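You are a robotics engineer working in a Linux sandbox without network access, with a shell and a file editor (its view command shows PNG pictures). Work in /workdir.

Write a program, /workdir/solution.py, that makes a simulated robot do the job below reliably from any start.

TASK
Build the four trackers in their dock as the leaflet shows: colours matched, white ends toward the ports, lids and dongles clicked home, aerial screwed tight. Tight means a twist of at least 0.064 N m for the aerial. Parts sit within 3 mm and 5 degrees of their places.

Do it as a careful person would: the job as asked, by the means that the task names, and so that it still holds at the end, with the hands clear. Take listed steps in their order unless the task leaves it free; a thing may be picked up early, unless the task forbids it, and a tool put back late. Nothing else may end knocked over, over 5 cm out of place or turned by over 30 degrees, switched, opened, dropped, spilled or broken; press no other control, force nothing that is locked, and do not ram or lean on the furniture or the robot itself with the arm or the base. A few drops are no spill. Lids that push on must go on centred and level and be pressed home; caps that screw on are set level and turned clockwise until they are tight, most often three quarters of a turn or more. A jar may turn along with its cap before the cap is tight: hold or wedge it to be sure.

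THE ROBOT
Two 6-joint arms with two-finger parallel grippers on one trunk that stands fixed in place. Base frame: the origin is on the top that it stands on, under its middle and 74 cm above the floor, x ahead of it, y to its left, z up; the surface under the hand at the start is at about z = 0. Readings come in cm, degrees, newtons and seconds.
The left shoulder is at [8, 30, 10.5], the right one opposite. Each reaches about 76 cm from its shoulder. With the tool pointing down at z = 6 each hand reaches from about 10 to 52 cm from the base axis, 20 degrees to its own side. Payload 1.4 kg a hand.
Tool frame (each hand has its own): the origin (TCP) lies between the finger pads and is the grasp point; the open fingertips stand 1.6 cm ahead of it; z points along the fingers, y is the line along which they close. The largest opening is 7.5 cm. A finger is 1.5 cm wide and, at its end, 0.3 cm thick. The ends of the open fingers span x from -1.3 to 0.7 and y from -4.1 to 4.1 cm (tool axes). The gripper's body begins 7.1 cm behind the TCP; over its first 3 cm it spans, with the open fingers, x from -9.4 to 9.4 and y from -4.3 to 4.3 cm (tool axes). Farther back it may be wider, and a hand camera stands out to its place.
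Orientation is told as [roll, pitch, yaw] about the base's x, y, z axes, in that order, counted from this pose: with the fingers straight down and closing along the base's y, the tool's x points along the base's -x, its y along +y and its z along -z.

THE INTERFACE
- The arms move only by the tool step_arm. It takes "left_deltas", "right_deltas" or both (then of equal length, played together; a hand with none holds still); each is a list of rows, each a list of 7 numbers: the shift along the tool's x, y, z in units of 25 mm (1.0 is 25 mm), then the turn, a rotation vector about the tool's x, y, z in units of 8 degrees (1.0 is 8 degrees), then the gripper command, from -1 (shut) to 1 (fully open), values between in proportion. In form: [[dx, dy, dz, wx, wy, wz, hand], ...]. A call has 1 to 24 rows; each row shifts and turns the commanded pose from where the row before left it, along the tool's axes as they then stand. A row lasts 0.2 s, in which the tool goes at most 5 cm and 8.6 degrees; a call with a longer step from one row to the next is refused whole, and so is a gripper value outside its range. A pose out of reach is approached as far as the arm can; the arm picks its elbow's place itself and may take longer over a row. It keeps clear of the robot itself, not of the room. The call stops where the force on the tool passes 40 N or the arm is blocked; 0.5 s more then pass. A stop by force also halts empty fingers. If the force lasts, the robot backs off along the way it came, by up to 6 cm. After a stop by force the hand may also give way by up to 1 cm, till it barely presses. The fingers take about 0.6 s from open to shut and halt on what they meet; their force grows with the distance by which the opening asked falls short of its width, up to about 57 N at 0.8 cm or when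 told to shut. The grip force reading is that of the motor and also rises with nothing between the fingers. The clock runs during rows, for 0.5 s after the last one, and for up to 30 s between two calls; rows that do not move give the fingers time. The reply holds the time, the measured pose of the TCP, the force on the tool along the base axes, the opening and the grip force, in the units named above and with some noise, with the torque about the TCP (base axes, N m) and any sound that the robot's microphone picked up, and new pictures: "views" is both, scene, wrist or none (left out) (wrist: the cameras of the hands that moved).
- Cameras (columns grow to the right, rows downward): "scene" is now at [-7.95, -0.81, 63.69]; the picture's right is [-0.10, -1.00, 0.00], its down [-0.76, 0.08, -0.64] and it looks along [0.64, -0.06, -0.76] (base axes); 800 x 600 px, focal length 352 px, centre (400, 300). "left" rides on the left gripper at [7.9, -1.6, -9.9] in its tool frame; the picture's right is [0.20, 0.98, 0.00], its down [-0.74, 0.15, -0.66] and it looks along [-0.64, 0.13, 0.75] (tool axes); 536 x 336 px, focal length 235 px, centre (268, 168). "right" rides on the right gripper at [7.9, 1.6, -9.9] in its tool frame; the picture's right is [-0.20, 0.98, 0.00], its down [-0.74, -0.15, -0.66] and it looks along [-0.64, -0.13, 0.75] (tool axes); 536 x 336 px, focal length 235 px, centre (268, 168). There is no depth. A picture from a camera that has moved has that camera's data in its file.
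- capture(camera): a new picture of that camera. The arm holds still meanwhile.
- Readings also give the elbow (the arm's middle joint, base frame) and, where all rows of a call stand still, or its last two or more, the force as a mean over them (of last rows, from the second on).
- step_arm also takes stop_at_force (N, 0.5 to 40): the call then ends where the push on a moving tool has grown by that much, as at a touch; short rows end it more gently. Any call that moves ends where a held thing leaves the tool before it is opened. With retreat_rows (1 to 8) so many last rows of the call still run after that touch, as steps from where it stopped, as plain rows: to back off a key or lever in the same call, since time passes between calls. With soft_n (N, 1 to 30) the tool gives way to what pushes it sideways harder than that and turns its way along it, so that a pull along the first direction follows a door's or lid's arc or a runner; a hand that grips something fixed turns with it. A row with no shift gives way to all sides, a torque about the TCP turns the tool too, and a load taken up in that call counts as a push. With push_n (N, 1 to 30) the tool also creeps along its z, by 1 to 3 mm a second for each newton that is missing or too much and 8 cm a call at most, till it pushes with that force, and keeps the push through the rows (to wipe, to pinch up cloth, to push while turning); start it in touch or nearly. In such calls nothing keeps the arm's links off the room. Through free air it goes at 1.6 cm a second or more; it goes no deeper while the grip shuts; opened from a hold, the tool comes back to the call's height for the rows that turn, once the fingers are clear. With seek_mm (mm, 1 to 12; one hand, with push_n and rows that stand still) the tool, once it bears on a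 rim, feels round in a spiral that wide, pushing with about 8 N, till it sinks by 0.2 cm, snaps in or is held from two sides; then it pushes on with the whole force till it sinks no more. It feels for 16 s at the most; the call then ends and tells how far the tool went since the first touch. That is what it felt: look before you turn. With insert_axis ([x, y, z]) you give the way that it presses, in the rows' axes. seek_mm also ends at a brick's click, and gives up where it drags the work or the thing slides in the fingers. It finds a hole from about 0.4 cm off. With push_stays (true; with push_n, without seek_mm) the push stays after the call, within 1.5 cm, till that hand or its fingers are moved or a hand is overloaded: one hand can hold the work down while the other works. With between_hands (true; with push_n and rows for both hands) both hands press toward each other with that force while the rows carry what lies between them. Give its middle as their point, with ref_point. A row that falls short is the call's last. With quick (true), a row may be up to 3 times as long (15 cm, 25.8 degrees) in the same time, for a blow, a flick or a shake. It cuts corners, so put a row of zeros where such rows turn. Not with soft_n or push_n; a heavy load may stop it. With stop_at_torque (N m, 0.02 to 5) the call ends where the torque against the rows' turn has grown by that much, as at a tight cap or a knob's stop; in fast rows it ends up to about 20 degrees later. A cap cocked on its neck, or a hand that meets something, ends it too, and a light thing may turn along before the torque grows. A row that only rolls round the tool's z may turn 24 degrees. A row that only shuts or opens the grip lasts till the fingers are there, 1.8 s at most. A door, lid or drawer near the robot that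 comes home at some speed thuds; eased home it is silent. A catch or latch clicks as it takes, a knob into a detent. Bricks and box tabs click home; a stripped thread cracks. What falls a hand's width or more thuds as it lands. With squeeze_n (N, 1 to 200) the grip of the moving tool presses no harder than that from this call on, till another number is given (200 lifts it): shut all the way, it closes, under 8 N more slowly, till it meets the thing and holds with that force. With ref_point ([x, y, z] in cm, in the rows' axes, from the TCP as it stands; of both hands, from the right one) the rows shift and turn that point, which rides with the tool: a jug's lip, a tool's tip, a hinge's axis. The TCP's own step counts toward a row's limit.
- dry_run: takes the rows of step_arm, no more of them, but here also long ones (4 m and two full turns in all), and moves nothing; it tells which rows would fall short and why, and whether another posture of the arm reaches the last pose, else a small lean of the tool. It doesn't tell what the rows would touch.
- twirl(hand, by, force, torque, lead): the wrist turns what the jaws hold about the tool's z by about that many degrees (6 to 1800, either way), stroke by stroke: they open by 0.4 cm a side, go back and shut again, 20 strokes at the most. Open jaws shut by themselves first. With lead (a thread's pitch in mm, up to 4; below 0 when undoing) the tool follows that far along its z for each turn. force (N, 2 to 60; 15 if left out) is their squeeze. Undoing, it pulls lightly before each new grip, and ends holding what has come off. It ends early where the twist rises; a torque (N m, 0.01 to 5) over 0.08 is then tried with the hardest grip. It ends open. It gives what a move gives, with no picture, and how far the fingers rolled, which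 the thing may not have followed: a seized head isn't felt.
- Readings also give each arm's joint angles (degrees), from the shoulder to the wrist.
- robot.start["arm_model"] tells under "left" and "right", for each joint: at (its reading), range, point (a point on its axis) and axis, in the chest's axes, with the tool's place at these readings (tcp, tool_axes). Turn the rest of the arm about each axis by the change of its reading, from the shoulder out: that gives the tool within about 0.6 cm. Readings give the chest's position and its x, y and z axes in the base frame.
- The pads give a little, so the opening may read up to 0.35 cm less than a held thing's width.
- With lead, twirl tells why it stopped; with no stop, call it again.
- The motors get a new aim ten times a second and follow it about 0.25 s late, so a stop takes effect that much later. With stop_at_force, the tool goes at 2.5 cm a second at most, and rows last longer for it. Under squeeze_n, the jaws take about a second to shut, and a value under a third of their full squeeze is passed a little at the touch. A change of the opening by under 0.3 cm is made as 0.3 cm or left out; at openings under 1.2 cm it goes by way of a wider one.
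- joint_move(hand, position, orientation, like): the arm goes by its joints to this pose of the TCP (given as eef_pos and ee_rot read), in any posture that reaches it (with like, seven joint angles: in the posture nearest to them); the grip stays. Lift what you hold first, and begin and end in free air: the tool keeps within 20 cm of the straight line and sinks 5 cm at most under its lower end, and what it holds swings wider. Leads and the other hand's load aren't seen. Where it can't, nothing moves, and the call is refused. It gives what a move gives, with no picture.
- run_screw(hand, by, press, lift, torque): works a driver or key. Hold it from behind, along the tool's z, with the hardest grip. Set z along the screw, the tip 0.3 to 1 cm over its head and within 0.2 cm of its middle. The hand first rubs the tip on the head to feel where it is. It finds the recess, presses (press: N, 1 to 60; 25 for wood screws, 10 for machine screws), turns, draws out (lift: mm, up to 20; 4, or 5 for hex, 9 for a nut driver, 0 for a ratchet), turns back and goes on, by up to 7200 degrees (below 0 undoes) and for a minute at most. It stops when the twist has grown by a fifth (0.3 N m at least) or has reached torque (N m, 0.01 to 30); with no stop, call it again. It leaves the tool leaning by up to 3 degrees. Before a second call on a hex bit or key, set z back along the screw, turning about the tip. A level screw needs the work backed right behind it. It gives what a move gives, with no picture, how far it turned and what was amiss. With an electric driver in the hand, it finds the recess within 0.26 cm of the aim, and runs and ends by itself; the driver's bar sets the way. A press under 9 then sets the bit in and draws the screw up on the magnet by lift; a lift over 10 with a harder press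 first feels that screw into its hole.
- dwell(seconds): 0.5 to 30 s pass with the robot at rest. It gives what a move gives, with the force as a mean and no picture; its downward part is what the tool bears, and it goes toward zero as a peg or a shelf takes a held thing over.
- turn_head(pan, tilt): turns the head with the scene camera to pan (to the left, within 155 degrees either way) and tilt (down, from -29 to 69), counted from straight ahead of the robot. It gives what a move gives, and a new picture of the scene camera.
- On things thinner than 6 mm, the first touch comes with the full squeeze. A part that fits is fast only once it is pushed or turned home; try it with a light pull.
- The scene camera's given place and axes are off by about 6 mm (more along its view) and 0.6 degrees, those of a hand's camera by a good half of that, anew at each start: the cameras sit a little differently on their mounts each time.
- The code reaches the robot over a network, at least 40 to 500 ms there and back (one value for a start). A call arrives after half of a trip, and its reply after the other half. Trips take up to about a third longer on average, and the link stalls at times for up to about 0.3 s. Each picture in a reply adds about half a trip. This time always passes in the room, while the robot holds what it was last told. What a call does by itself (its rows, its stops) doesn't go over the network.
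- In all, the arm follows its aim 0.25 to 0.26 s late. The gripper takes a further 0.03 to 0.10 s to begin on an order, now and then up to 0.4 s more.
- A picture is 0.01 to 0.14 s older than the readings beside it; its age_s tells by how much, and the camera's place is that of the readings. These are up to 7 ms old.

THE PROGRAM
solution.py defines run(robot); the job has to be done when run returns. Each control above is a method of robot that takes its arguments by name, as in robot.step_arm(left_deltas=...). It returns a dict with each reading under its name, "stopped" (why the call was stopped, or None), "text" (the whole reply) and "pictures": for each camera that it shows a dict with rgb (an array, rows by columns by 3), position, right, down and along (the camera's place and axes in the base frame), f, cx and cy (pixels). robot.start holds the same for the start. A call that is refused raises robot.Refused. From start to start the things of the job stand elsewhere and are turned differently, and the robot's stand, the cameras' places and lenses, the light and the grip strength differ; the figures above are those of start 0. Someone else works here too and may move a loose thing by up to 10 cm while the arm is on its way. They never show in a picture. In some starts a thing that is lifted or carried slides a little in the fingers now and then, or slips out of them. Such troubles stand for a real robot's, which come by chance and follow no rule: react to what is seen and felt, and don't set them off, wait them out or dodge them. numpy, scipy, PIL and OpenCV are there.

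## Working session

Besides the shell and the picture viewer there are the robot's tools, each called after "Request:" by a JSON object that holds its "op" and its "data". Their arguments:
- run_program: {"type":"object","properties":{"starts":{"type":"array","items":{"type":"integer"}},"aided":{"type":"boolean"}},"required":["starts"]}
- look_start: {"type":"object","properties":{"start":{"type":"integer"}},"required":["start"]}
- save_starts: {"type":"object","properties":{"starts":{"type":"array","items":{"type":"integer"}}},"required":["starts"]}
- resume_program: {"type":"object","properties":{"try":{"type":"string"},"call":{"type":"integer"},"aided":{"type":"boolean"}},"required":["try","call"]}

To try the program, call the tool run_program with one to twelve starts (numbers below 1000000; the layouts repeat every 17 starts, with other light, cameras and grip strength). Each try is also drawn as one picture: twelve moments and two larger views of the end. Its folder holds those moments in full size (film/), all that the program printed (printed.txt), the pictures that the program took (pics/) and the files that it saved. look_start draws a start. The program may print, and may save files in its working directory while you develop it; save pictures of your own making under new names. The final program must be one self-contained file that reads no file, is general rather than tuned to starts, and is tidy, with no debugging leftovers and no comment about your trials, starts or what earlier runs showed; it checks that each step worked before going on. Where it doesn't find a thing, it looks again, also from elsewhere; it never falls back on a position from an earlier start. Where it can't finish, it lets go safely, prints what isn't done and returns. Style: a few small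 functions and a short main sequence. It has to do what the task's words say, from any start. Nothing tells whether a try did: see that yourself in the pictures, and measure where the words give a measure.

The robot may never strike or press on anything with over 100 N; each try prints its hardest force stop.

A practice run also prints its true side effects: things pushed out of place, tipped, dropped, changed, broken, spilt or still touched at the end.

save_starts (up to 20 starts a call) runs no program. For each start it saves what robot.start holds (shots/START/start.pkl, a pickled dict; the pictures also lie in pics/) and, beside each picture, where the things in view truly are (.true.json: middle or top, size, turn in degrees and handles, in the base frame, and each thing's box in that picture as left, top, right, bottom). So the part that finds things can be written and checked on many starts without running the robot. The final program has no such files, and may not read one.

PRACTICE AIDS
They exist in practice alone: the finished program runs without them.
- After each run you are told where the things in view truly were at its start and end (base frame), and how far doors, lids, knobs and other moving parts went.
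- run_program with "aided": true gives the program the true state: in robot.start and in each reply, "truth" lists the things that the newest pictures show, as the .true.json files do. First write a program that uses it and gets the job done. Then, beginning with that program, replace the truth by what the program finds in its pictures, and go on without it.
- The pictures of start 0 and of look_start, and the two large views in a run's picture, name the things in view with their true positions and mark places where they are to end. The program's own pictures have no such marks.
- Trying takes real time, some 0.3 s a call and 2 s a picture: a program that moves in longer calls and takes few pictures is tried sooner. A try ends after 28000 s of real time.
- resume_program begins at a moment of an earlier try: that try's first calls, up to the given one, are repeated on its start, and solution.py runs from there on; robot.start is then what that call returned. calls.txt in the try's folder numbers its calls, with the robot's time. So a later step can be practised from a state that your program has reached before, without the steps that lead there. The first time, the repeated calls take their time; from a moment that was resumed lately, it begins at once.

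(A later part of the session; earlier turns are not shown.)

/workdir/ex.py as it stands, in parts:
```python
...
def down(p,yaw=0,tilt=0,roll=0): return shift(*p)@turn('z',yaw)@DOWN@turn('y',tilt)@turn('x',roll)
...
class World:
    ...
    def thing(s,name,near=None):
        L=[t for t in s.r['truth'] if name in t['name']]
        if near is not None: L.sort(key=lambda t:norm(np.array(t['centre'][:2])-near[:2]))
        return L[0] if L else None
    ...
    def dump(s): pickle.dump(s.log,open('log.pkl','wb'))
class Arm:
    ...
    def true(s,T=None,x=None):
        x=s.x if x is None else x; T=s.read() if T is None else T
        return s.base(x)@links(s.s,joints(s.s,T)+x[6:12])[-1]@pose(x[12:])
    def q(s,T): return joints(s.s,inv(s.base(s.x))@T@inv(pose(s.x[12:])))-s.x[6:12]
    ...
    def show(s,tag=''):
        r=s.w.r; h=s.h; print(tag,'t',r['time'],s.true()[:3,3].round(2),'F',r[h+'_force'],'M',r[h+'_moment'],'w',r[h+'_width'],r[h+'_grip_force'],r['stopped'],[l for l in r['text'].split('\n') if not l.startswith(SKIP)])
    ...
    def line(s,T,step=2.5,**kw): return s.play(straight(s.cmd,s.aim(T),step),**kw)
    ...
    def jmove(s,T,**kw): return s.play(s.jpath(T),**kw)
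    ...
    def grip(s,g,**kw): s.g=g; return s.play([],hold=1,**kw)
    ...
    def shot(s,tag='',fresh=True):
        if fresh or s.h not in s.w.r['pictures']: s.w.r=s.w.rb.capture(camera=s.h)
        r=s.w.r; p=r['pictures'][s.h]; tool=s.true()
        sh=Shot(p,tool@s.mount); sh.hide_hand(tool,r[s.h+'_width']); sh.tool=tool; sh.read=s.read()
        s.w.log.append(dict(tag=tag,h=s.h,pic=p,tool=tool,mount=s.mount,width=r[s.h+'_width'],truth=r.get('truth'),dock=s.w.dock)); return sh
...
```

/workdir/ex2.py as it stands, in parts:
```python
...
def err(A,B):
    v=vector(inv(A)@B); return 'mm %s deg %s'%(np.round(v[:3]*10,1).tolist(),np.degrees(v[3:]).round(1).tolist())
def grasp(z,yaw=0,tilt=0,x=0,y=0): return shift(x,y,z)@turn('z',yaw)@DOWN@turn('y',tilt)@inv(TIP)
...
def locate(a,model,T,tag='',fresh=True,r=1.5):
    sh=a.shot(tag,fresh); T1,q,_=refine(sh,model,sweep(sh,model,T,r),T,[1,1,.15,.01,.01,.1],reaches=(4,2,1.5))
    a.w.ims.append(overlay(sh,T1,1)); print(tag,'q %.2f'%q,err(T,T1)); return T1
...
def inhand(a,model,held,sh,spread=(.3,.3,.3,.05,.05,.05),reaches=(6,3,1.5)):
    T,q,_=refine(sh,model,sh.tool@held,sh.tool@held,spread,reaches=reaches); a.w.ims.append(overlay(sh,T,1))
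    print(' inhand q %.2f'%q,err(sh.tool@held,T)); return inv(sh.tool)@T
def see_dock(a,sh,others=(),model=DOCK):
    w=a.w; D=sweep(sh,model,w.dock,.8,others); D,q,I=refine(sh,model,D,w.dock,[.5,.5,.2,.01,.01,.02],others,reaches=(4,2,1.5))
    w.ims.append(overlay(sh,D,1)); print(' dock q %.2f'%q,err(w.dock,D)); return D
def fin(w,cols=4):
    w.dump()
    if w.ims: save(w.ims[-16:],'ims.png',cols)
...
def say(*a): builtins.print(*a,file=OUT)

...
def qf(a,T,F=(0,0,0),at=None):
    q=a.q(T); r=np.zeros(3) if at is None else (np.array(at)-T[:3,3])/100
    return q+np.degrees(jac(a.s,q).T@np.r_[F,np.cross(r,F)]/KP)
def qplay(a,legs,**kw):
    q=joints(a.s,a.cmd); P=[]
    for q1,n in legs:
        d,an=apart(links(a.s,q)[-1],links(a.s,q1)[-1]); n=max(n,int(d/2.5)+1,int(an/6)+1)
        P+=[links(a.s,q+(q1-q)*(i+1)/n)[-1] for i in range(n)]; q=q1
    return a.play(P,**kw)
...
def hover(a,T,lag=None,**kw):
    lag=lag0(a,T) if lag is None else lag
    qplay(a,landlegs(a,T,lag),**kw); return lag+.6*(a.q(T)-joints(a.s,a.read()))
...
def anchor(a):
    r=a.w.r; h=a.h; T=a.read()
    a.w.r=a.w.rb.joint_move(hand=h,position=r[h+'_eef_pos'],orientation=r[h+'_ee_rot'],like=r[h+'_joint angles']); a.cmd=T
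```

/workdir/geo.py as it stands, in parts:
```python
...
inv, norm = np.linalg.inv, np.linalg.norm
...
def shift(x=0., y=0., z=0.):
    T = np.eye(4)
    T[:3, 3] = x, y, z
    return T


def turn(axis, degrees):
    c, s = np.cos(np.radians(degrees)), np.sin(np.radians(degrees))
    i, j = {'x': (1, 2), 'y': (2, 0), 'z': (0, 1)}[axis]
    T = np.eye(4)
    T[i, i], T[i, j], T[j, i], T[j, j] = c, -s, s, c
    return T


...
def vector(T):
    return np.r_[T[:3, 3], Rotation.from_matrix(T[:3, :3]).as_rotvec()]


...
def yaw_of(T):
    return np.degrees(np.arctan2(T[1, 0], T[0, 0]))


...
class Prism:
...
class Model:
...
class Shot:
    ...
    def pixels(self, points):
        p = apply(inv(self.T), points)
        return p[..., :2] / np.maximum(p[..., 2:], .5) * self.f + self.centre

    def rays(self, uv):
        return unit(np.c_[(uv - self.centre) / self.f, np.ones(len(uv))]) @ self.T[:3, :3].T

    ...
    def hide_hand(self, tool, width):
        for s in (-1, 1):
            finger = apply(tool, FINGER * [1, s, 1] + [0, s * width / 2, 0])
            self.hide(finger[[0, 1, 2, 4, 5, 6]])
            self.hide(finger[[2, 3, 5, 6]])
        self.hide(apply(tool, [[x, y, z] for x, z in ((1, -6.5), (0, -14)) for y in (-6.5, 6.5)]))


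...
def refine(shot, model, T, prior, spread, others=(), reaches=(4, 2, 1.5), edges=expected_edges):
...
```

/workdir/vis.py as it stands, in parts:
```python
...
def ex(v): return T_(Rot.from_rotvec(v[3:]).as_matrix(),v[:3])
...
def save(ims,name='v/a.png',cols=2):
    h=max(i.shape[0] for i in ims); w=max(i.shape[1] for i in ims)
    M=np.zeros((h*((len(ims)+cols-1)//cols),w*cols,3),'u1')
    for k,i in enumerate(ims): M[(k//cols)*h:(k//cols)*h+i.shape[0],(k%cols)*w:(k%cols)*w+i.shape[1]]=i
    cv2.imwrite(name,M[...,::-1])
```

View /workdir/v/a.png

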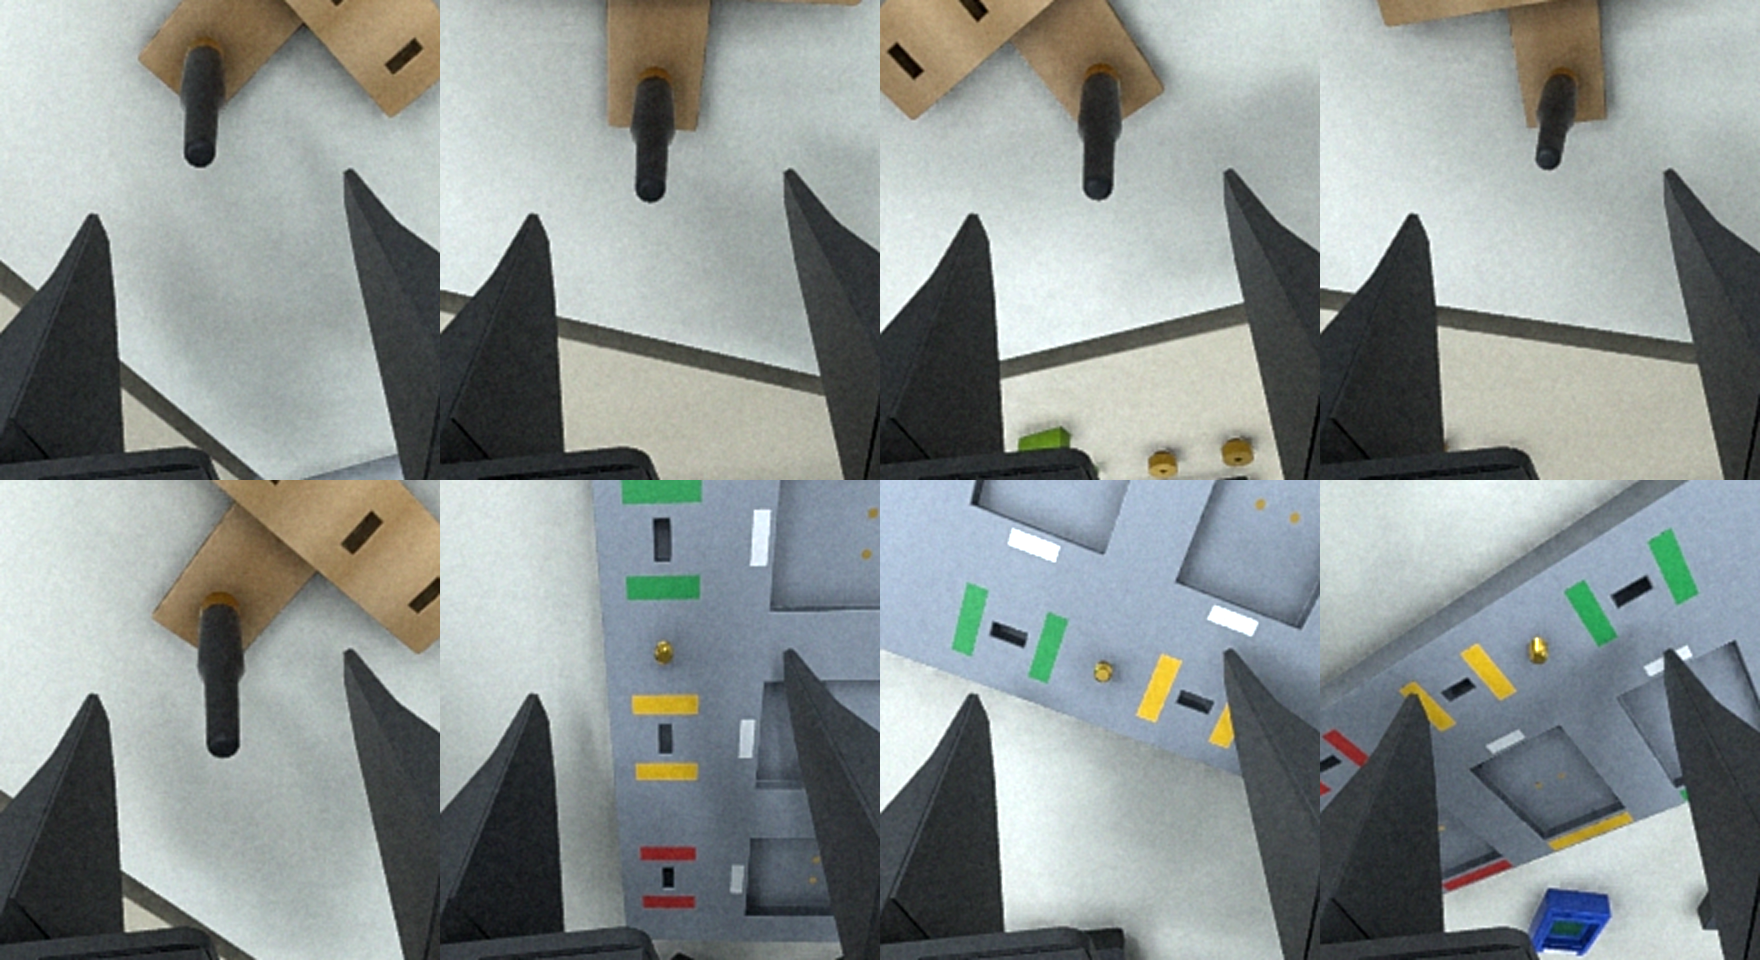

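```bash
cd /workdir && python3 -c "
import json,glob
import numpy as np
print(json.load(open('shots/0/pics/000_scene.true.json'))['things'][0])
for s in range(17):
    th={}
    for f in glob.glob(f'shots/{s}/pics/*.true.json'):
        for t in json.load(open(f))['things']: th[(t['name'],tuple(t['centre']))]=t
    print(s,[(t['name'],t['centre'],t['yaw'],t.get('size')) for t in th.values() if any(k in t['name'] for k in ('aerial','holder','dock'))], sorted(set(t['centre'][2] for t in th.values() if 'dongle' in t['name'])),len(th))
"
python3 - <<'E'
import pickle,sys
sys.path.insert(0,'/workdir')
from vis import save
L=pickle.load(open('/workdir/runs/020_start1/log.pkl','rb'))
save([e['pic']['rgb'] for e in L[:6]],'/workdir/v/a.png',3)
E
```

```text
{'name': 'charging dock', 'centre': [28.6, -16.1, 1.8], 'size': [29.0, 13.0, 3.5], 'yaw': -172.0, 'tilt': 0, 'foot_top_z': [0.0, 3.5], 'box': [411, 298, 520, 437]}
0 [('charging dock', [28.6, -16.1, 1.8], -172.0, [29.0, 13.0, 3.5])] [0.6] 16
1 [('charging dock', [22.2, -8.9, 1.8], 170.0, [29.0, 13.0, 3.5])] [0.6] 16
2 [('charging dock', [37.2, 30.4, 1.8], -93.0, [29.0, 13.0, 3.5])] [0.6] 16
3 [('charging dock', [23.0, -9.8, 1.8], 50.0, [29.0, 13.0, 3.5]), ('aerial', [66.7, -36.6, 4.9], 70.0, [1.6, 1.6, 8.5])] [0.6, 0.7] 16
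4 [('charging dock', [31.4, -15.8, 1.8], -86.0, [29.0, 13.0, 3.5])] [0.6] 16
5 [('charging dock', [37.5, -19.6, 1.8], -77.0, [29.0, 13.0, 3.5])] [0.6] 16
6 [('charging dock', [32.5, -21.6, 1.8], -92.0, [29.0, 13.0, 3.5])] [0.6] 16
7 [('charging dock', [31.2, -10.2, 1.8], 137.0, [29.0, 13.0, 3.5])] [0.6] 16
8 [('charging dock', [31.3, -23.3, 1.8], -91.0, [29.0, 13.0, 3.5])] [0.6, 0.9] 16
9 [('charging dock', [25.3, -9.5, 1.8], -4.0, [29.0, 13.0, 3.5])] [0.6] 16
10 [('charging dock', [35.5, -23.3, 1.8], -91.0, [29.0, 13.0, 3.5])] [0.6] 16
11 [('charging dock', [27.5, 25.0, 1.8], -5.0, [29.0, 13.0, 3.5]), ('aerial', [35.5, -21.5, 4.9], 0.0, [1.6, 1.6, 8.5])] [0.6] 16
12 [('charging dock', [31.1, -27.0, 1.8], -174.0, [29.0, 13.0, 3.5])] [0.6] 16
13 [('charging dock', [17.9, -14.5, 1.8], -180.0, [29.0, 13.0, 3.5])] [0.6] 16
14 [('charging dock', [39.0, -14.9, 1.8], -101.0, [29.0, 13.0, 3.5])] [0.6] 16
15 [('charging dock', [22.5, -23.9, 1.8], 107.0, [29.0, 13.0, 3.5])] [0.6] 16
16 [('charging dock', [33.0, -20.0, 1.8], -90.0, [29.0, 13.0, 3.5])] [0.6] 16
```

View /workdir/v/a.png

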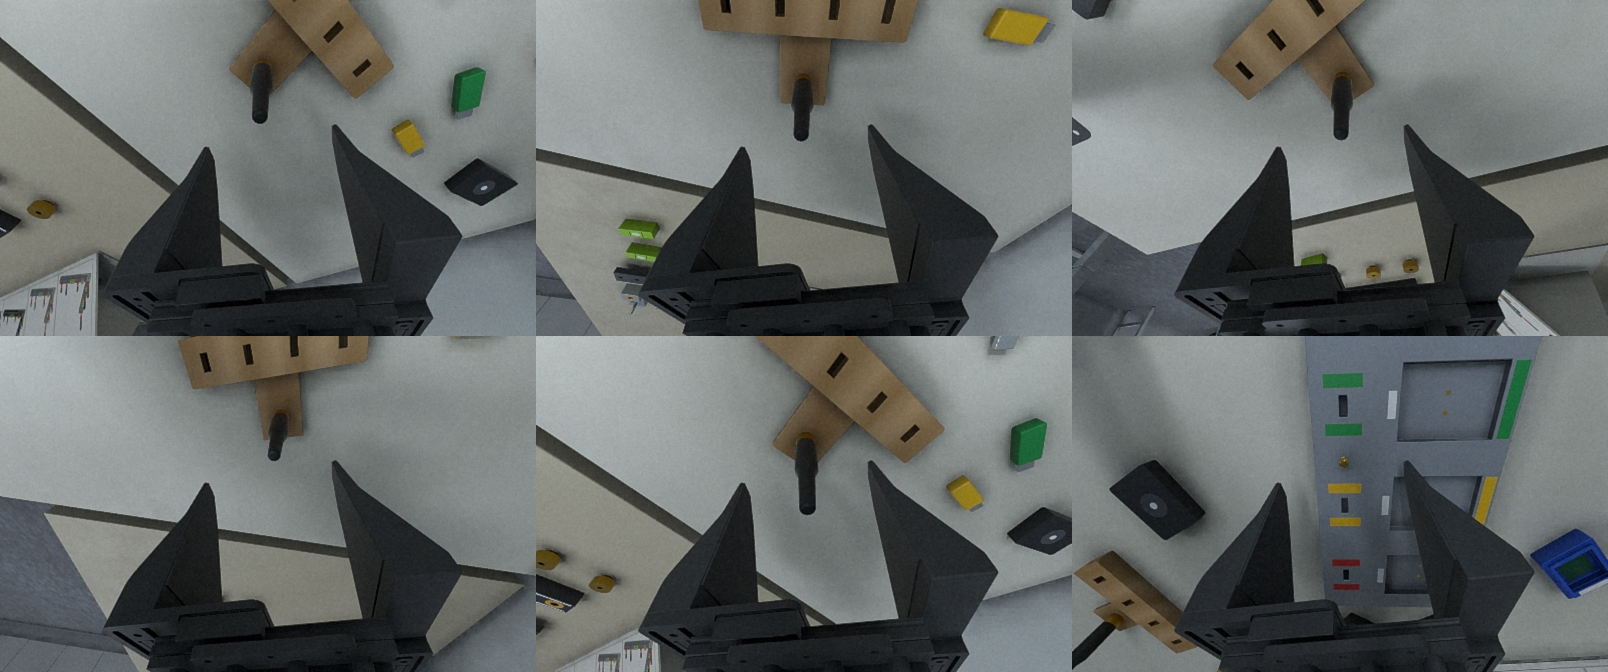

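```bash
cd /workdir && python3 -c "
import json,glob
import numpy as np
for s in range(17):
    th={}
    for f in glob.glob(f'shots/{s}/pics/*.true.json'):
        for t in json.load(open(f))['things']: th[(t['name'],tuple(t['centre']))]=t
    for t in th.values():
        if ('dongle' in t['name'] and (t['centre'][2]!=.6 or t['tilt']!=90)) or ('dongle' not in t['name'] and t['tilt']): print(s,t)
    print(s,sorted(set(t['name'] for t in th.values())) if s==0 else '', [(t['name'][:1]+t['name'].split()[-1][:3],round(t['centre'][0]),round(t['centre'][1])) for t in sorted(th.values(),key=lambda t:t['name'].split()[-1])])
" | cut -c1-420
python3 - <<'E'
import pickle,sys,cv2
sys.path.insert(0,'/workdir')
from vis import save
ims=[]
for s in (3,8,11,13):
    r=pickle.load(open(f'/workdir/shots/{s}/start.pkl','rb')); ims.append(r['pictures']['scene']['rgb'])
save(ims,'/workdir/v/a.png',2)
E
```

```text
0 ['battery', 'blue dongle', 'blue tracker shell', 'charging dock', 'green dongle', 'green tracker shell', 'red dongle', 'red tracker shell', 'tracker lid', 'yellow dongle', 'yellow tracker shell'] [('bbat', 21, 28), ('bbat', 33, 11), ('bbat', 39, 26), ('bbat', 16, 9), ('cdoc', 29, -16), ('rdon', 36, -36), ('ydon', 44, -30), ('gdon', 52, -37), ('bdon', 49, -45), ('tlid', 26, -30), ('tlid', 60, -39), ('tlid', 49, -54)
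1  [('bbat', 34, 36), ('bbat', 21, 19), ('bbat', 26, 12), ('bbat', 34, 27), ('cdoc', 22, -9), ('rdon', 46, -23), ('ydon', 50, -35), ('gdon', 47, -30), ('tlid', 45, -7), ('tlid', 23, -30), ('tlid', 43, -15), ('tlid', 60, -29), ('rshe', 54, 42), ('yshe', 20, 27), ('gshe', 12, 7), ('bshe', 36, 6)]
2  [('bbat', 26, 45), ('bbat', 32, 53), ('bbat', 23, 58), ('bbat', 56, 44), ('cdoc', 37, 30), ('rdon', 36, -7), ('ydon', 6, 7), ('gdon', 13, -3), ('tlid', 49, -22), ('tlid', 32, 1), ('tlid', 32, 9), ('tlid', 40, 3), ('rshe', 20, 34), ('yshe', 22, 68), ('gshe', 38, 52), ('bshe', 19, 45)]
3 {'name': 'yellow dongle', 'centre': [66.6, -32.4, 0.7], 'size': [1.8, 1.2, 4.4], 'yaw': 144.0, 'tilt': 93, 'foot_top_z': [0.0, 1.5]}
3  [('aaer', 67, -37), ('bbat', -1, 9), ('bbat', 14, 4), ('bbat', 20, 8), ('bbat', 26, 12), ('cdoc', 23, -10), ('ydon', 67, -32), ('gdon', 39, -36), ('bdon', 47, -34), ('tlid', 57, -25), ('tlid', 28, -30), ('tlid', 48, -16), ('tlid', 39, -13), ('rshe', 20, 23), ('gshe', 8, 15), ('bshe', -6, -17)]
4  [('bbat', 49, 26), ('bbat', 12, 17), ('bbat', 45, -2), ('bbat', 30, 14), ('cdoc', 31, -16), ('rdon', 23, -52), ('ydon', 29, -54), ('gdon', 16, -30), ('tlid', 16, -23), ('tlid', 27, -41), ('tlid', 45, -33), ('tlid', 45, -44), ('rshe', 46, -11), ('yshe', 15, -3), ('gshe', 13, -13), ('bshe', 46, 7)]
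5  [('bbat', 31, 4), ('bbat', 36, 18), ('bbat', 50, 22), ('bbat', 14, -1), ('cdoc', 38, -20), ('rdon', 50, -65), ('ydon', 39, -46), ('gdon', 49, -51), ('tlid', 19, -43), ('tlid', 28, -44), ('tlid', 20, -23), ('tlid', 9, -48), ('rshe', 40, 4), ('yshe', 12, -13), ('gshe', 39, 29), ('bshe', 10, 15)]
6  [('bbat', 21, -12), ('bbat', 17, 2), ('bbat', 32, 8), ('bbat', 36, 16), ('cdoc', 32, -22), ('rdon', 31, -40), ('ydon', 47, -24), ('gdon', 51, -49), ('tlid', 34, -50), ('tlid', 18, -43), ('tlid', 46, -14), ('tlid', 43, -42), ('rshe', 19, -26), ('yshe', 31, 32), ('gshe', 48, 14), ('bshe', 41, 2)]
7  [('bbat', 12, 5), ('bbat', 6, 12), ('bbat', -2, -9), ('bbat', 45, -6), ('cdoc', 31, -10), ('rdon', 47, -21), ('ydon', 65, -25), ('gdon', 29, -38), ('tlid', 49, -34), ('tlid', 38, -46), ('tlid', 32, 7), ('tlid', 55, -18), ('rshe', -4, 11), ('yshe', 33, -30), ('gshe', 20, 18), ('bshe', 14, -19)]
8 {'name': 'green dongle', 'centre': [32.0, -57.7, 0.9], 'size': [1.8, 1.2, 4.4], 'yaw': -43.0, 'tilt': 90, 'foot_top_z': [0.0, 1.8]}
8  [('bbat', 40, 17), ('bbat', 15, -24), ('bbat', 16, -5), ('bbat', 44, -4), ('cdoc', 31, -23), ('rdon', 55, -54), ('ydon', 14, -44), ('gdon', 32, -58), ('tlid', 18, -33), ('tlid', 26, -46), ('tlid', 43, -36), ('tlid', 21, -60), ('rshe', 33, 1), ('yshe', 59, 14), ('gshe', 45, -27), ('bshe', 33, 18)]
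9  [('bbat', 26, 26), ('bbat', 38, 30), ('bbat', 43, 19), ('bbat', 21, 36), ('cdoc', 25, -10), ('rdon', 46, -29), ('ydon', 44, -40), ('gdon', 26, -22), ('tlid', 46, -52), ('tlid', 38, -29), ('tlid', 46, -8), ('tlid', 30, -29), ('rshe', 44, 7), ('yshe', 17, 10), ('gshe', 58, 16), ('bshe', 54, 26)]
10  [('bbat', 34, 0), ('bbat', 50, 18), ('bbat', 21, 6), ('bbat', 24, 15), ('cdoc', 36, -23), ('rdon', 39, -72), ('ydon', 53, -57), ('gdon', 28, -51), ('tlid', 47, -19), ('tlid', 21, -36), ('tlid', 21, -62), ('tlid', 44, -48), ('rshe', 13, -14), ('yshe', 23, -9), ('gshe', 40, 26), ('bshe', 37, 9)]
11  [('aaer', 36, -22), ('bbat', 36, 41), ('bbat', 18, 69), ('bbat', 32, 64), ('cdoc', 28, 25), ('rdon', 13, -14), ('ydon', 16, 7), ('gdon', 18, -4), ('bdon', 11, 3), ('tlid', 40, -9), ('tlid', 51, -30), ('tlid', 44, 7), ('tlid', 61, -16), ('rshe', 27, 5), ('yshe', 18, 54), ('gshe', 50, 54)]
12  [('bbat', 9, -8), ('bbat', 41, 14), ('bbat', 36, 27), ('bbat', 37, -14), ('cdoc', 31, -27), ('rdon', 22, -61), ('ydon', 38, -39), ('gdon', 22, -44), ('tlid', 15, -43), ('tlid', 23, -51), ('tlid', 44, -43), ('tlid', 61, -56), ('rshe', 53, 13), ('yshe', 20, 24), ('gshe', 38, 4), ('bshe', 27, -3)]
13  [('bbat', 47, 16), ('bbat', 26, 11), ('bbat', 29, 4), ('bbat', 44, -15), ('cdoc', 18, -14), ('rdon', 44, -29), ('ydon', 25, -58), ('gdon', 48, -48), ('tlid', 48, -62), ('tlid', 32, -31), ('tlid', 45, -22), ('tlid', 32, -47), ('rshe', 26, -3), ('yshe', 47, 28), ('gshe', 14, 14), ('bshe', 52, 9)]
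14  [('bbat', 30, 9), ('bbat', 19, -9), ('bbat', 48, 10), ('bbat', 10, 4), ('cdoc', 39, -15), ('rdon', 37, -41), ('ydon', 42, -48), ('bdon', 29, -45), ('tlid', 51, -58), ('tlid', 22, -21), ('tlid', 43, -40), ('tlid', 41, -70), ('rshe', 35, 25), ('yshe', 9, 11), ('gshe', 39, 10), ('bshe', 21, 0)]
15  [('bbat', 44, 26), ('bbat', 40, 9), ('bbat', 45, -2), ('bbat', 28, 13), ('cdoc', 22, -24), ('rdon', 51, -66), ('ydon', 44, -36), ('gdon', 52, -53), ('tlid', 38, -25), ('tlid', 40, -67), ('tlid', 38, -43), ('tlid', 38, -52), ('rshe', 45, -11), ('yshe', 16, -1), ('gshe', 18, 10), ('bshe', 32, 24)]
16  [('bbat', 39, 1), ('bbat', 20, 22), ('bbat', 36, 13), ('bbat', 47, -5), ('cdoc', 33, -20), ('rdon', 21, -30), ('ydon', 40, -47), ('gdon', 13, -52), ('tlid', 46, -33), ('tlid', 61, -50), ('tlid', 21, -38), ('tlid', 31, -46), ('rshe', 52, 11), ('yshe', 31, 5), ('gshe', 45, -17), ('bshe', 20, -17)]
```

View /workdir/v/a.png

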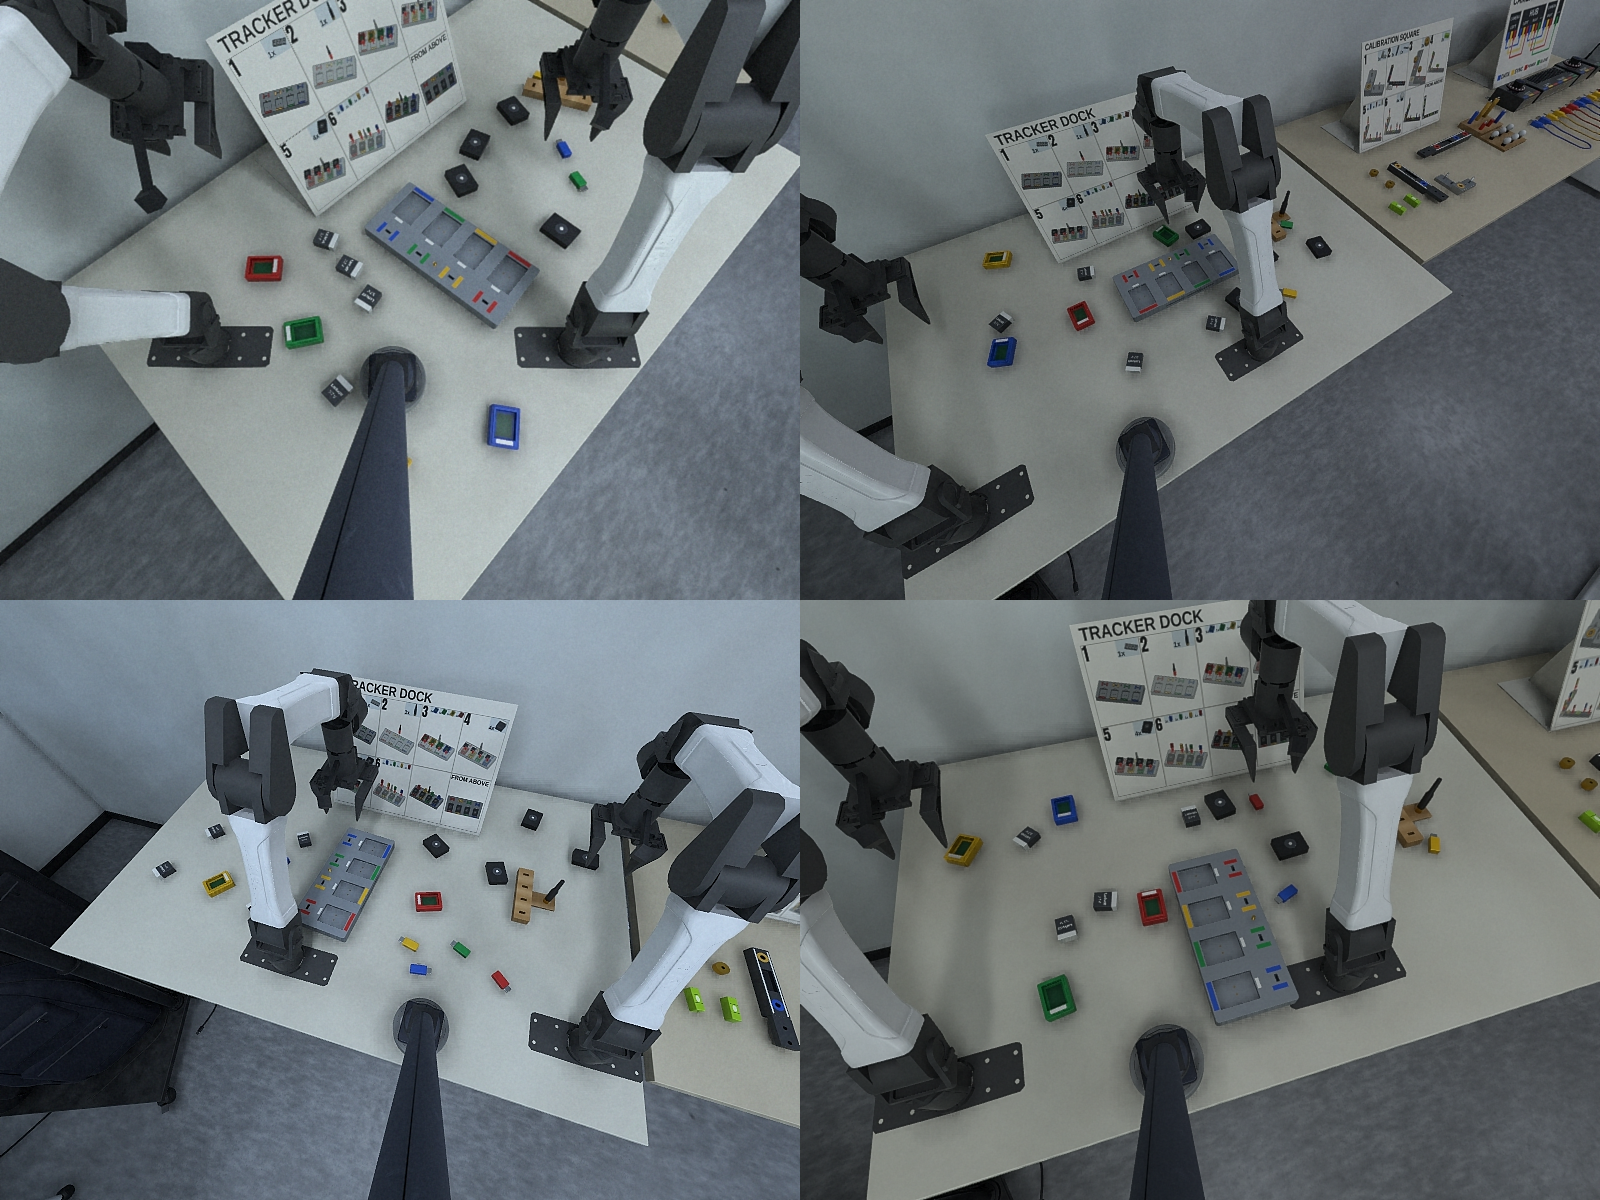

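```bash
cd /workdir && cat > z4.py <<'E'
import pickle,sys
from parts import *
from vis import save
L=pickle.load(open('runs/020_start1/log.pkl','rb'))
S=[]
for e in L:
    sh=Shot(e['pic'],e['tool']@e['mount']); sh.hide_hand(e['tool'],e['width']); S.append(sh)
def on(sh,uv,z):
    r=sh.rays(np.array([uv],float))[0]; o=sh.T[:3,3]; return o+r*(z-o[2])/r[2]
ims=[]
for sh in S[:5]:
    u,v=sh.pixels(np.array([35.9,-43.7,5])).astype(int)
    im=cv2.resize(sh.raw,None,fx=7,fy=7,interpolation=cv2.INTER_CUBIC)
    im=(255*(im/255.)**.6).astype('u1')
    for z in (.65,2,3,4,5,6,7,8,9.15):
        a,b=(sh.pixels(np.array([35.9,-43.7,z]))+.5)*7; cv2.circle(im,(int(a),int(b)),2,(255,0,255),-1)
    ims.append(im[(v-45)*7:(v+50)*7,(u-22)*7:(u+22)*7]); print(sh.T[:3,3],norm(sh.T[:3,3]-[35.9,-43.7,5]))
save(ims,cols=5)
E
python3 z4.py
```

```text
[ 30.944 -39.986  20.73 ] 16.905046487707963
[ 33.915 -36.65   20.679] 17.30587994649102
[ 38.741 -36.823  20.688] 17.36293482738935
[ 36.125 -36.617  23.574] 19.88025919614083
[ 29.382 -38.889  18.434] 15.687066919346174
```

View /workdir/v/a.png

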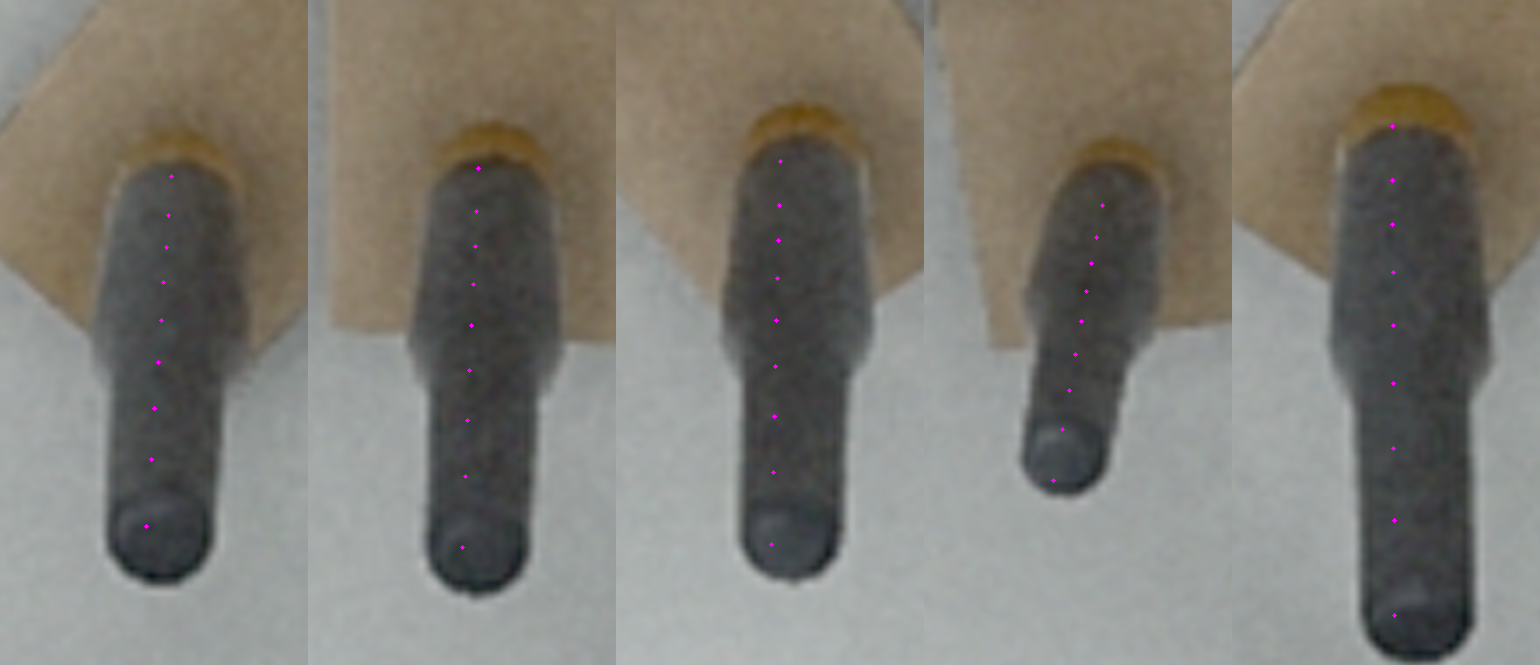

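```bash
cd /workdir && cat >> parts.py <<'E'
def rod(c,r,z0,z1): return Prism('solid',c,0,0,r,r,z0,z1,r)
AERIAL=Model(rod((.62,.42,.12),.79,0,1.0),rod((.17,.17,.18),.75,1.0,4.6),rod((.17,.17,.18),.5,4.6,6.5),rod((.17,.17,.18),.44,6.5,8.35))
E
cat > solution.py <<'E'
import sys
sys.path.insert(0, '/workdir')
from ex2 import *
import ex,ex2
ex.print=ex2.print=say
def run(robot):
    w=World(robot,'/workdir/state1.pkl'); w.ims=[]
    a=w.arms['right']; a.jmove(down([30,-30,14]))
    T=shift(36.05,-43.6,.65); G=grasp(2.0,-20)
    a.g=-.1; a.jmove(shift(0,0,8.5)@T@G,views='wrist'); T=locate(a,AERIAL,T,'far',False,.8)
    a.line(shift(0,0,2.5)@T@G,views='wrist'); T=locate(a,AERIAL,T,'near',False,.5)
    a.line(T@G,step=.5,views='wrist'); T=locate(a,AERIAL,T,'at',False,.3)
    say(err(T@G,a.true())); a.grip(-1,squeeze_n=30); a.show('shut')
    v=vector(inv(a.true())@T@G); held=shift(v[0],0,v[2])@inv(G)
    a.line(shift(0,0,3)@T@G,step=.5,views='wrist'); a.show('lift'); held=inhand(a,AERIAL,held,a.shot('held',False),(.3,.1,.3,.03,.08,.001))
    goal=shift(0,4.4,0)@turn('z',20-yaw_of(w.dock)+20)
    a.line(shift(0,0,5)@T@G); a.jmove(shift(0,0,4)@w.dock@goal@inv(held))
    lag=hover(a,w.dock@goal@shift(0,0,1.6)@inv(held),views='wrist'); sh=a.shot('over',False)
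    held=inhand(a,AERIAL,held,sh,(.3,.1,.3,.03,.08,.001),reaches=(4,2,1.5)); D=see_dock(a,sh,[(AERIAL,sh.tool@held)])
    say('rel',err(D@goal,sh.tool@held))
    P=lambda z: D@goal@shift(0,0,z)@inv(held)
    lag=hover(a,P(1.4),lag,views='wrist'); sh=a.shot('over',False); D=see_dock(a,sh,[(AERIAL,sh.tool@held)]); say('rel',err(D@goal,sh.tool@held))
    qplay(a,[(a.q(P(1.0))+lag,3),(qf(a,P(.6),[0,0,-3])+lag,5)],views='wrist'); a.show('down'); sh=a.shot('down',False)
    held=inhand(a,AERIAL,held,sh,(.3,.1,.3,.03,.08,.001),reaches=(4,2,1.5)); D=see_dock(a,sh,[(AERIAL,sh.tool@held)]); say('rel',err(D@goal,sh.tool@held))
    pickle.dump((D,goal,held,lag,a.cmd),open('/workdir/aer.pkl','wb'))
    for k in range(2):
        w.r=robot.twirl(hand='right',by=720,force=15,torque=.075,lead=.7); a.show('twirl'); sh=a.shot('tw'); T=locate(a,AERIAL,D@goal,'aer',False,.3); say(err(D@goal,T))
    anchor(a); a.g=0; a.line(shift(0,0,8)@a.true())
    b=w.arms['left']; S=(w.dock@goal)[:3,3]
    a.jmove(down([25,-35,14]))
    b.jmove(down([25,22,14])); b.jmove(shift(*S)@shift(0,9,0)@grasp(4,-90,35),views='both'); sh=b.shot('side',False); w.ims.append(sh.raw)
    fin(w)
E
```

```text
(no output)
```

Request:
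{"op": "run_program", "data": {"starts": [1], "aided": true}}

```text
start 1: the program crashed; ended at 77 s after 13 calls; force stops 0; side effects: none; picture: runs/021_start1/film.png
truly, at the start (base frame, cm): charging dock middle [22.2, -8.9, 1.8], turned 170.0 degrees; red tracker shell middle [54.4, 41.6, 1.0], turned -157.0 degrees; battery middle [34.2, 36.0, 0.8], turned -62.0 degrees; yellow tracker shell middle [19.8, 27.1, 1.0], turned -114.0 degrees; battery middle [20.9, 18.6, 0.8], turned -157.0 degrees; green tracker shell middle [12.2, 6.7, 1.0], turned 64.0 degrees; battery middle [26.2, 11.5, 0.8], turned 133.0 degrees; blue tracker shell middle [35.7, 5.6, 1.0], turned -55.0 degrees; battery middle [33.9, 27.1, 0.8], turned -3.0 degrees; tracker lid middle [44.8, -6.9, 0.7], turned 114.0 degrees; red dongle middle [45.7, -22.6, 0.6], turned 63.0 degrees; tracker lid middle [22.7, -29.9, 0.7], turned 110.0 degrees; yellow dongle middle [49.7, -34.8, 0.6], turned -80.0 degrees; tracker lid middle [43.4, -15.4, 0.7], turned -45.0 degrees; green dongle middle [47.4, -29.6, 0.6], turned -100.0 degrees; tracker lid middle [60.2, -29.1, 0.7], turned 122.0 degrees
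truly, at the end (base frame, cm): charging dock middle [22.2, -9.0, 1.8], turned 170.0 degrees; red tracker shell middle [54.4, 41.6, 1.0], turned -157.0 degrees; battery middle [34.2, 36.0, 0.8], turned -62.0 degrees; yellow tracker shell middle [19.8, 27.1, 1.0], turned -114.0 degrees; battery middle [20.9, 18.6, 0.8], turned -157.0 degrees; green tracker shell middle [12.2, 6.7, 1.0], turned 64.0 degrees; battery middle [26.2, 11.5, 0.8], turned 133.0 degrees; blue tracker shell middle [35.7, 5.6, 1.0], turned -55.0 degrees; battery middle [33.9, 27.1, 0.8], turned -3.0 degrees; tracker lid middle [44.8, -6.9, 0.7], turned 114.0 degrees; red dongle middle [45.7, -22.6, 0.6], turned 63.0 degrees; tracker lid middle [22.7, -29.9, 0.7], turned 110.0 degrees; yellow dongle middle [49.7, -34.8, 0.6], turned -80.0 degrees; green dongle middle [47.4, -29.6, 0.6], turned -100.0 degrees; tracker lid middle [60.2, -29.1, 0.7], turned 122.0 degrees; blue dongle middle [36.7, -28.8, 0.6], turned -125.0 degrees
Traceback (most recent call last):
  File "solution.py", line 27, in run
    w.r=robot.twirl(hand='right',by=720,force=15,torque=.075,lead=.7); a.show('twirl'); sh=a.shot('tw'); T=locate(a,AERIAL,D@goal,'aer',False,.3); say(err(D@goal,T))
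                                                                                           ~~~~~~^^^^^^
  File "/workdir/ex.py", line 79, in shot
    r=s.w.r; p=r['pictures'][s.h]; tool=s.true()
                                        ~~~~~~^^
  File "/workdir/ex.py", line 42, in true
    x=s.x if x is None else x; T=s.read() if T is None else T
                                 ~~~~~~^^
  File "/workdir/ex.py", line 38, in read
    r=s.w.r; T=shift(*r[s.h+'_eef_pos']); a=r[s.h+'_ee_rot']
                      ~^^^^^^^^^^^^^^^^
KeyError: 'right_eef_pos'
```

```bash
cd /workdir && cut -c1-700 runs/021_start1/o.txt
```

```text
far q 0.73 mm [0.1, -1.4, 0.0] deg [-0.0, 0.0, -0.0]
near q 0.79 mm [1.2, -1.7, -0.3] deg [-0.2, -0.1, 0.1]
at q 0.70 mm [-0.4, 0.1, 1.0] deg [-0.1, 0.1, 0.3]
mm [-1.5, 2.7, -4.4] deg [-0.1, -0.6, 0.5]
shut t 8.4 [ 36.35 -43.69   4.56] F [0.9, -0.3, 1.3] M [0.01, -0.01, -0.01] w 1.47 27.3 None []
lift t 10.5 [ 36.2  -43.73   6.91] F [-0.6, 0.5, -0.2] M [-0.01, -0.02, -0.02] w 1.47 27.4 None []
 inhand q 0.46 mm [0.1, 0.2, -0.1] deg [0.3, 0.2, -0.0]
 inhand q 0.50 mm [0.7, 0.1, 0.0] deg [0.1, -0.4, 0.0]
 dock q 0.96 mm [-1.0, -0.4, -0.7] deg [-0.0, -0.1, -0.0]
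rel mm [-0.2, -0.1, 16.7] deg [0.2, -0.5, 0.2]
 dock q 0.96 mm [-1.1, -0.2, -0.6] deg [0.0, -0.1, -0.0]
rel mm [-0.1, 1.2, 15.0] deg [-0.1, -0.2, 0.2]
down t 21.9 [ 21.73 -13.21   6.58] F [0.0, -0.4, 2.6] M [0.01, -0.03, 0.01] w 1.5 27.4 None []
 inhand q 0.40 mm [0.4, 0.1, -0.2] deg [0.1, -0.4, -0.0]
 dock q 0.95 mm [-1.3, 0.1, -0.7] deg [0.0, -0.0, 0.1]
rel mm [1.2, 0.3, 2.8] deg [0.5, -0.4, 0.1]
twirl t 76.4 [ 21.49 -13.24   6.7 ] F [-0.2, 0.5, 0.8] M [-0.01, 0.0, 0.01] w 2.44 0.1 None ['fingers rolled: 720.0', 'strokes: 5']
```

```bash
cd /workdir && sed -i "s/s.w.r=s.w.rb.capture(camera=s.h)/s.w.r={**s.w.r,**s.w.rb.capture(camera=s.h)}/" ex.py && cat runs/021_start1/calls.txt | cut -c1-150 && cat > solution.py <<'E'
import sys
sys.path.insert(0, '/workdir')
from ex2 import *
import ex,ex2
ex.print=ex2.print=say
def run(robot):
    w=World(robot,'/workdir/state1.pkl'); w.ims=[]
    a=w.arms['right']; D,goal,held,lag,a.cmd=pickle.load(open('/workdir/aer.pkl','rb'))
    def see(tag):
        sh=a.shot(tag); D=see_dock(a,sh,[(AERIAL,w.dock@goal)]); T,q,_=refine(sh,AERIAL,D@goal@shift(0,0,.15),D@goal,[.05,.05,.4,.03,.03,.001]); say(tag,q,err(D@goal,T),w.thing('aerial'))
    see('before')
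    for k in range(2):
        w.r=robot.twirl(hand='right',by=720,force=15,torque=.075,lead=.7); a.show('twirl'); see('tw')
    anchor(a); a.g=0; a.line(shift(0,0,8)@a.true())
    b=w.arms['left']; S=(w.dock@goal)[:3,3]
    a.jmove(down([25,-35,14]))
    b.jmove(down([25,22,14])); b.jmove(shift(*S)@shift(0,9,0)@grasp(4,-90,35),views='both'); sh=b.shot('side',False); w.ims.append(sh.raw); say(w.thing('aerial'))
    fin(w)
E
```

```text
1 1.4 s step_arm
2 3.3 s step_arm
3 4.7 s step_arm
4 6.7 s step_arm
5 8.4 s step_arm
6 10.5 s step_arm
7 11.5 s step_arm
8 15.2 s step_arm
9 17.2 s step_arm
10 19.4 s step_arm
11 21.9 s step_arm
12 76.4 s twirl
13 76.5 s capture
```

Request:
{"op": "resume_program", "data": {"try": "runs/021_start1", "call": 12, "aided": true}}

```text
start 1: the program ran to its end; ended at 137 s after 10 calls; force stops 0; side effects: none; picture: runs/022_start1/film.png
truly, at the start (base frame, cm): charging dock middle [22.2, -8.9, 1.8], turned 170.0 degrees; red tracker shell middle [54.4, 41.6, 1.0], turned -157.0 degrees; battery middle [34.2, 36.0, 0.8], turned -62.0 degrees; yellow tracker shell middle [19.8, 27.1, 1.0], turned -114.0 degrees; battery middle [20.9, 18.6, 0.8], turned -157.0 degrees; green tracker shell middle [12.2, 6.7, 1.0], turned 64.0 degrees; battery middle [26.2, 11.5, 0.8], turned 133.0 degrees; blue tracker shell middle [35.7, 5.6, 1.0], turned -55.0 degrees; battery middle [33.9, 27.1, 0.8], turned -3.0 degrees; tracker lid middle [44.8, -6.9, 0.7], turned 114.0 degrees; red dongle middle [45.7, -22.6, 0.6], turned 63.0 degrees; tracker lid middle [22.7, -29.9, 0.7], turned 110.0 degrees; yellow dongle middle [49.7, -34.8, 0.6], turned -80.0 degrees; tracker lid middle [43.4, -15.4, 0.7], turned -45.0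 degrees; green dongle middle [47.4, -29.6, 0.6], turned -100.0 degrees; tracker lid middle [60.2, -29.1, 0.7], turned 122.0 degrees
truly, at the end (base frame, cm): charging dock middle [22.2, -9.0, 1.8], turned 170.0 degrees; red tracker shell middle [54.4, 41.6, 1.0], turned -157.0 degrees; battery middle [34.2, 36.0, 0.8], turned -62.0 degrees; yellow tracker shell middle [19.8, 27.1, 1.0], turned -114.0 degrees; battery middle [20.9, 18.6, 0.8], turned -157.0 degrees; green tracker shell middle [12.2, 6.7, 1.0], turned 64.0 degrees; battery middle [26.2, 11.5, 0.8], turned 133.0 degrees; blue tracker shell middle [35.7, 5.6, 1.0], turned -55.0 degrees; battery middle [33.9, 27.1, 0.8], turned -3.0 degrees; tracker lid middle [44.8, -6.9, 0.7], turned 114.0 degrees; red dongle middle [45.7, -22.6, 0.6], turned 63.0 degrees; tracker lid middle [22.7, -29.9, 0.7], turned 110.0 degrees; yellow dongle middle [49.7, -34.8, 0.6], turned -80.0 degrees; tracker lid middle [43.4, -15.4, 0.7], turned -45.0 degrees; green dongle middle [47.4, -29.6, 0.6], turned -100.0 degrees; tracker lid middle [60.2, -29.1, 0.7], turned 122.0 degrees
```

```bash
cd /workdir && cut -c1-700 runs/022_start1/o.txt
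```

```text
 dock q 0.90 mm [-0.7, -0.2, -0.4] deg [0.0, -0.0, -0.0]
before 0.7333333333333333 mm [-0.0, 0.1, 1.4] deg [0.0, 0.2, -0.0] None
twirl t 114.7 [ 21.6  -13.     6.78] F [-0.2, 0.0, 0.2] M [-0.02, -0.02, -0.01] w 2.53 0.1 the twist at the wrist rose to the torque asked for ['fingers rolled: 361.0', 'strokes: 4', 'stopped: the twist at the wrist rose to the torque asked for']
 dock q 0.91 mm [-0.6, -0.1, -0.4] deg [0.1, 0.1, 0.2]
tw 0.7551020408163265 mm [-0.0, 0.0, 0.4] deg [0.1, -0.1, 0.0] None
twirl t 127.1 [ 21.64 -12.97   6.76] F [-0.2, 0.3, 0.5] M [0.0, 0.01, -0.02] w 2.53 0.0 the twist at the wrist rose to the torque asked for ['fingers rolled: 0.0', 'strokes: 2', 'stopped: the twist at the wrist rose to the torque asked for']
 dock q 0.91 mm [-0.9, 0.1, -0.3] deg [0.2, 0.1, 0.0]
tw 0.9285714285714286 mm [-0.1, 0.0, 0.7] deg [0.0, -0.4, -0.0] None
STOP t 136.4 [27.63 17.5  15.53] F [-1.1, 0.3, -1.4] M [0.0, 0.01, -0.07] w 7.5 0.0 None ['left hand out of reach, approached as far as the arm can: row 4 (row 4: joint 4 at its end (1 is at the shoulder); short by 1.8 cm and 6.0 degrees)']
None
```

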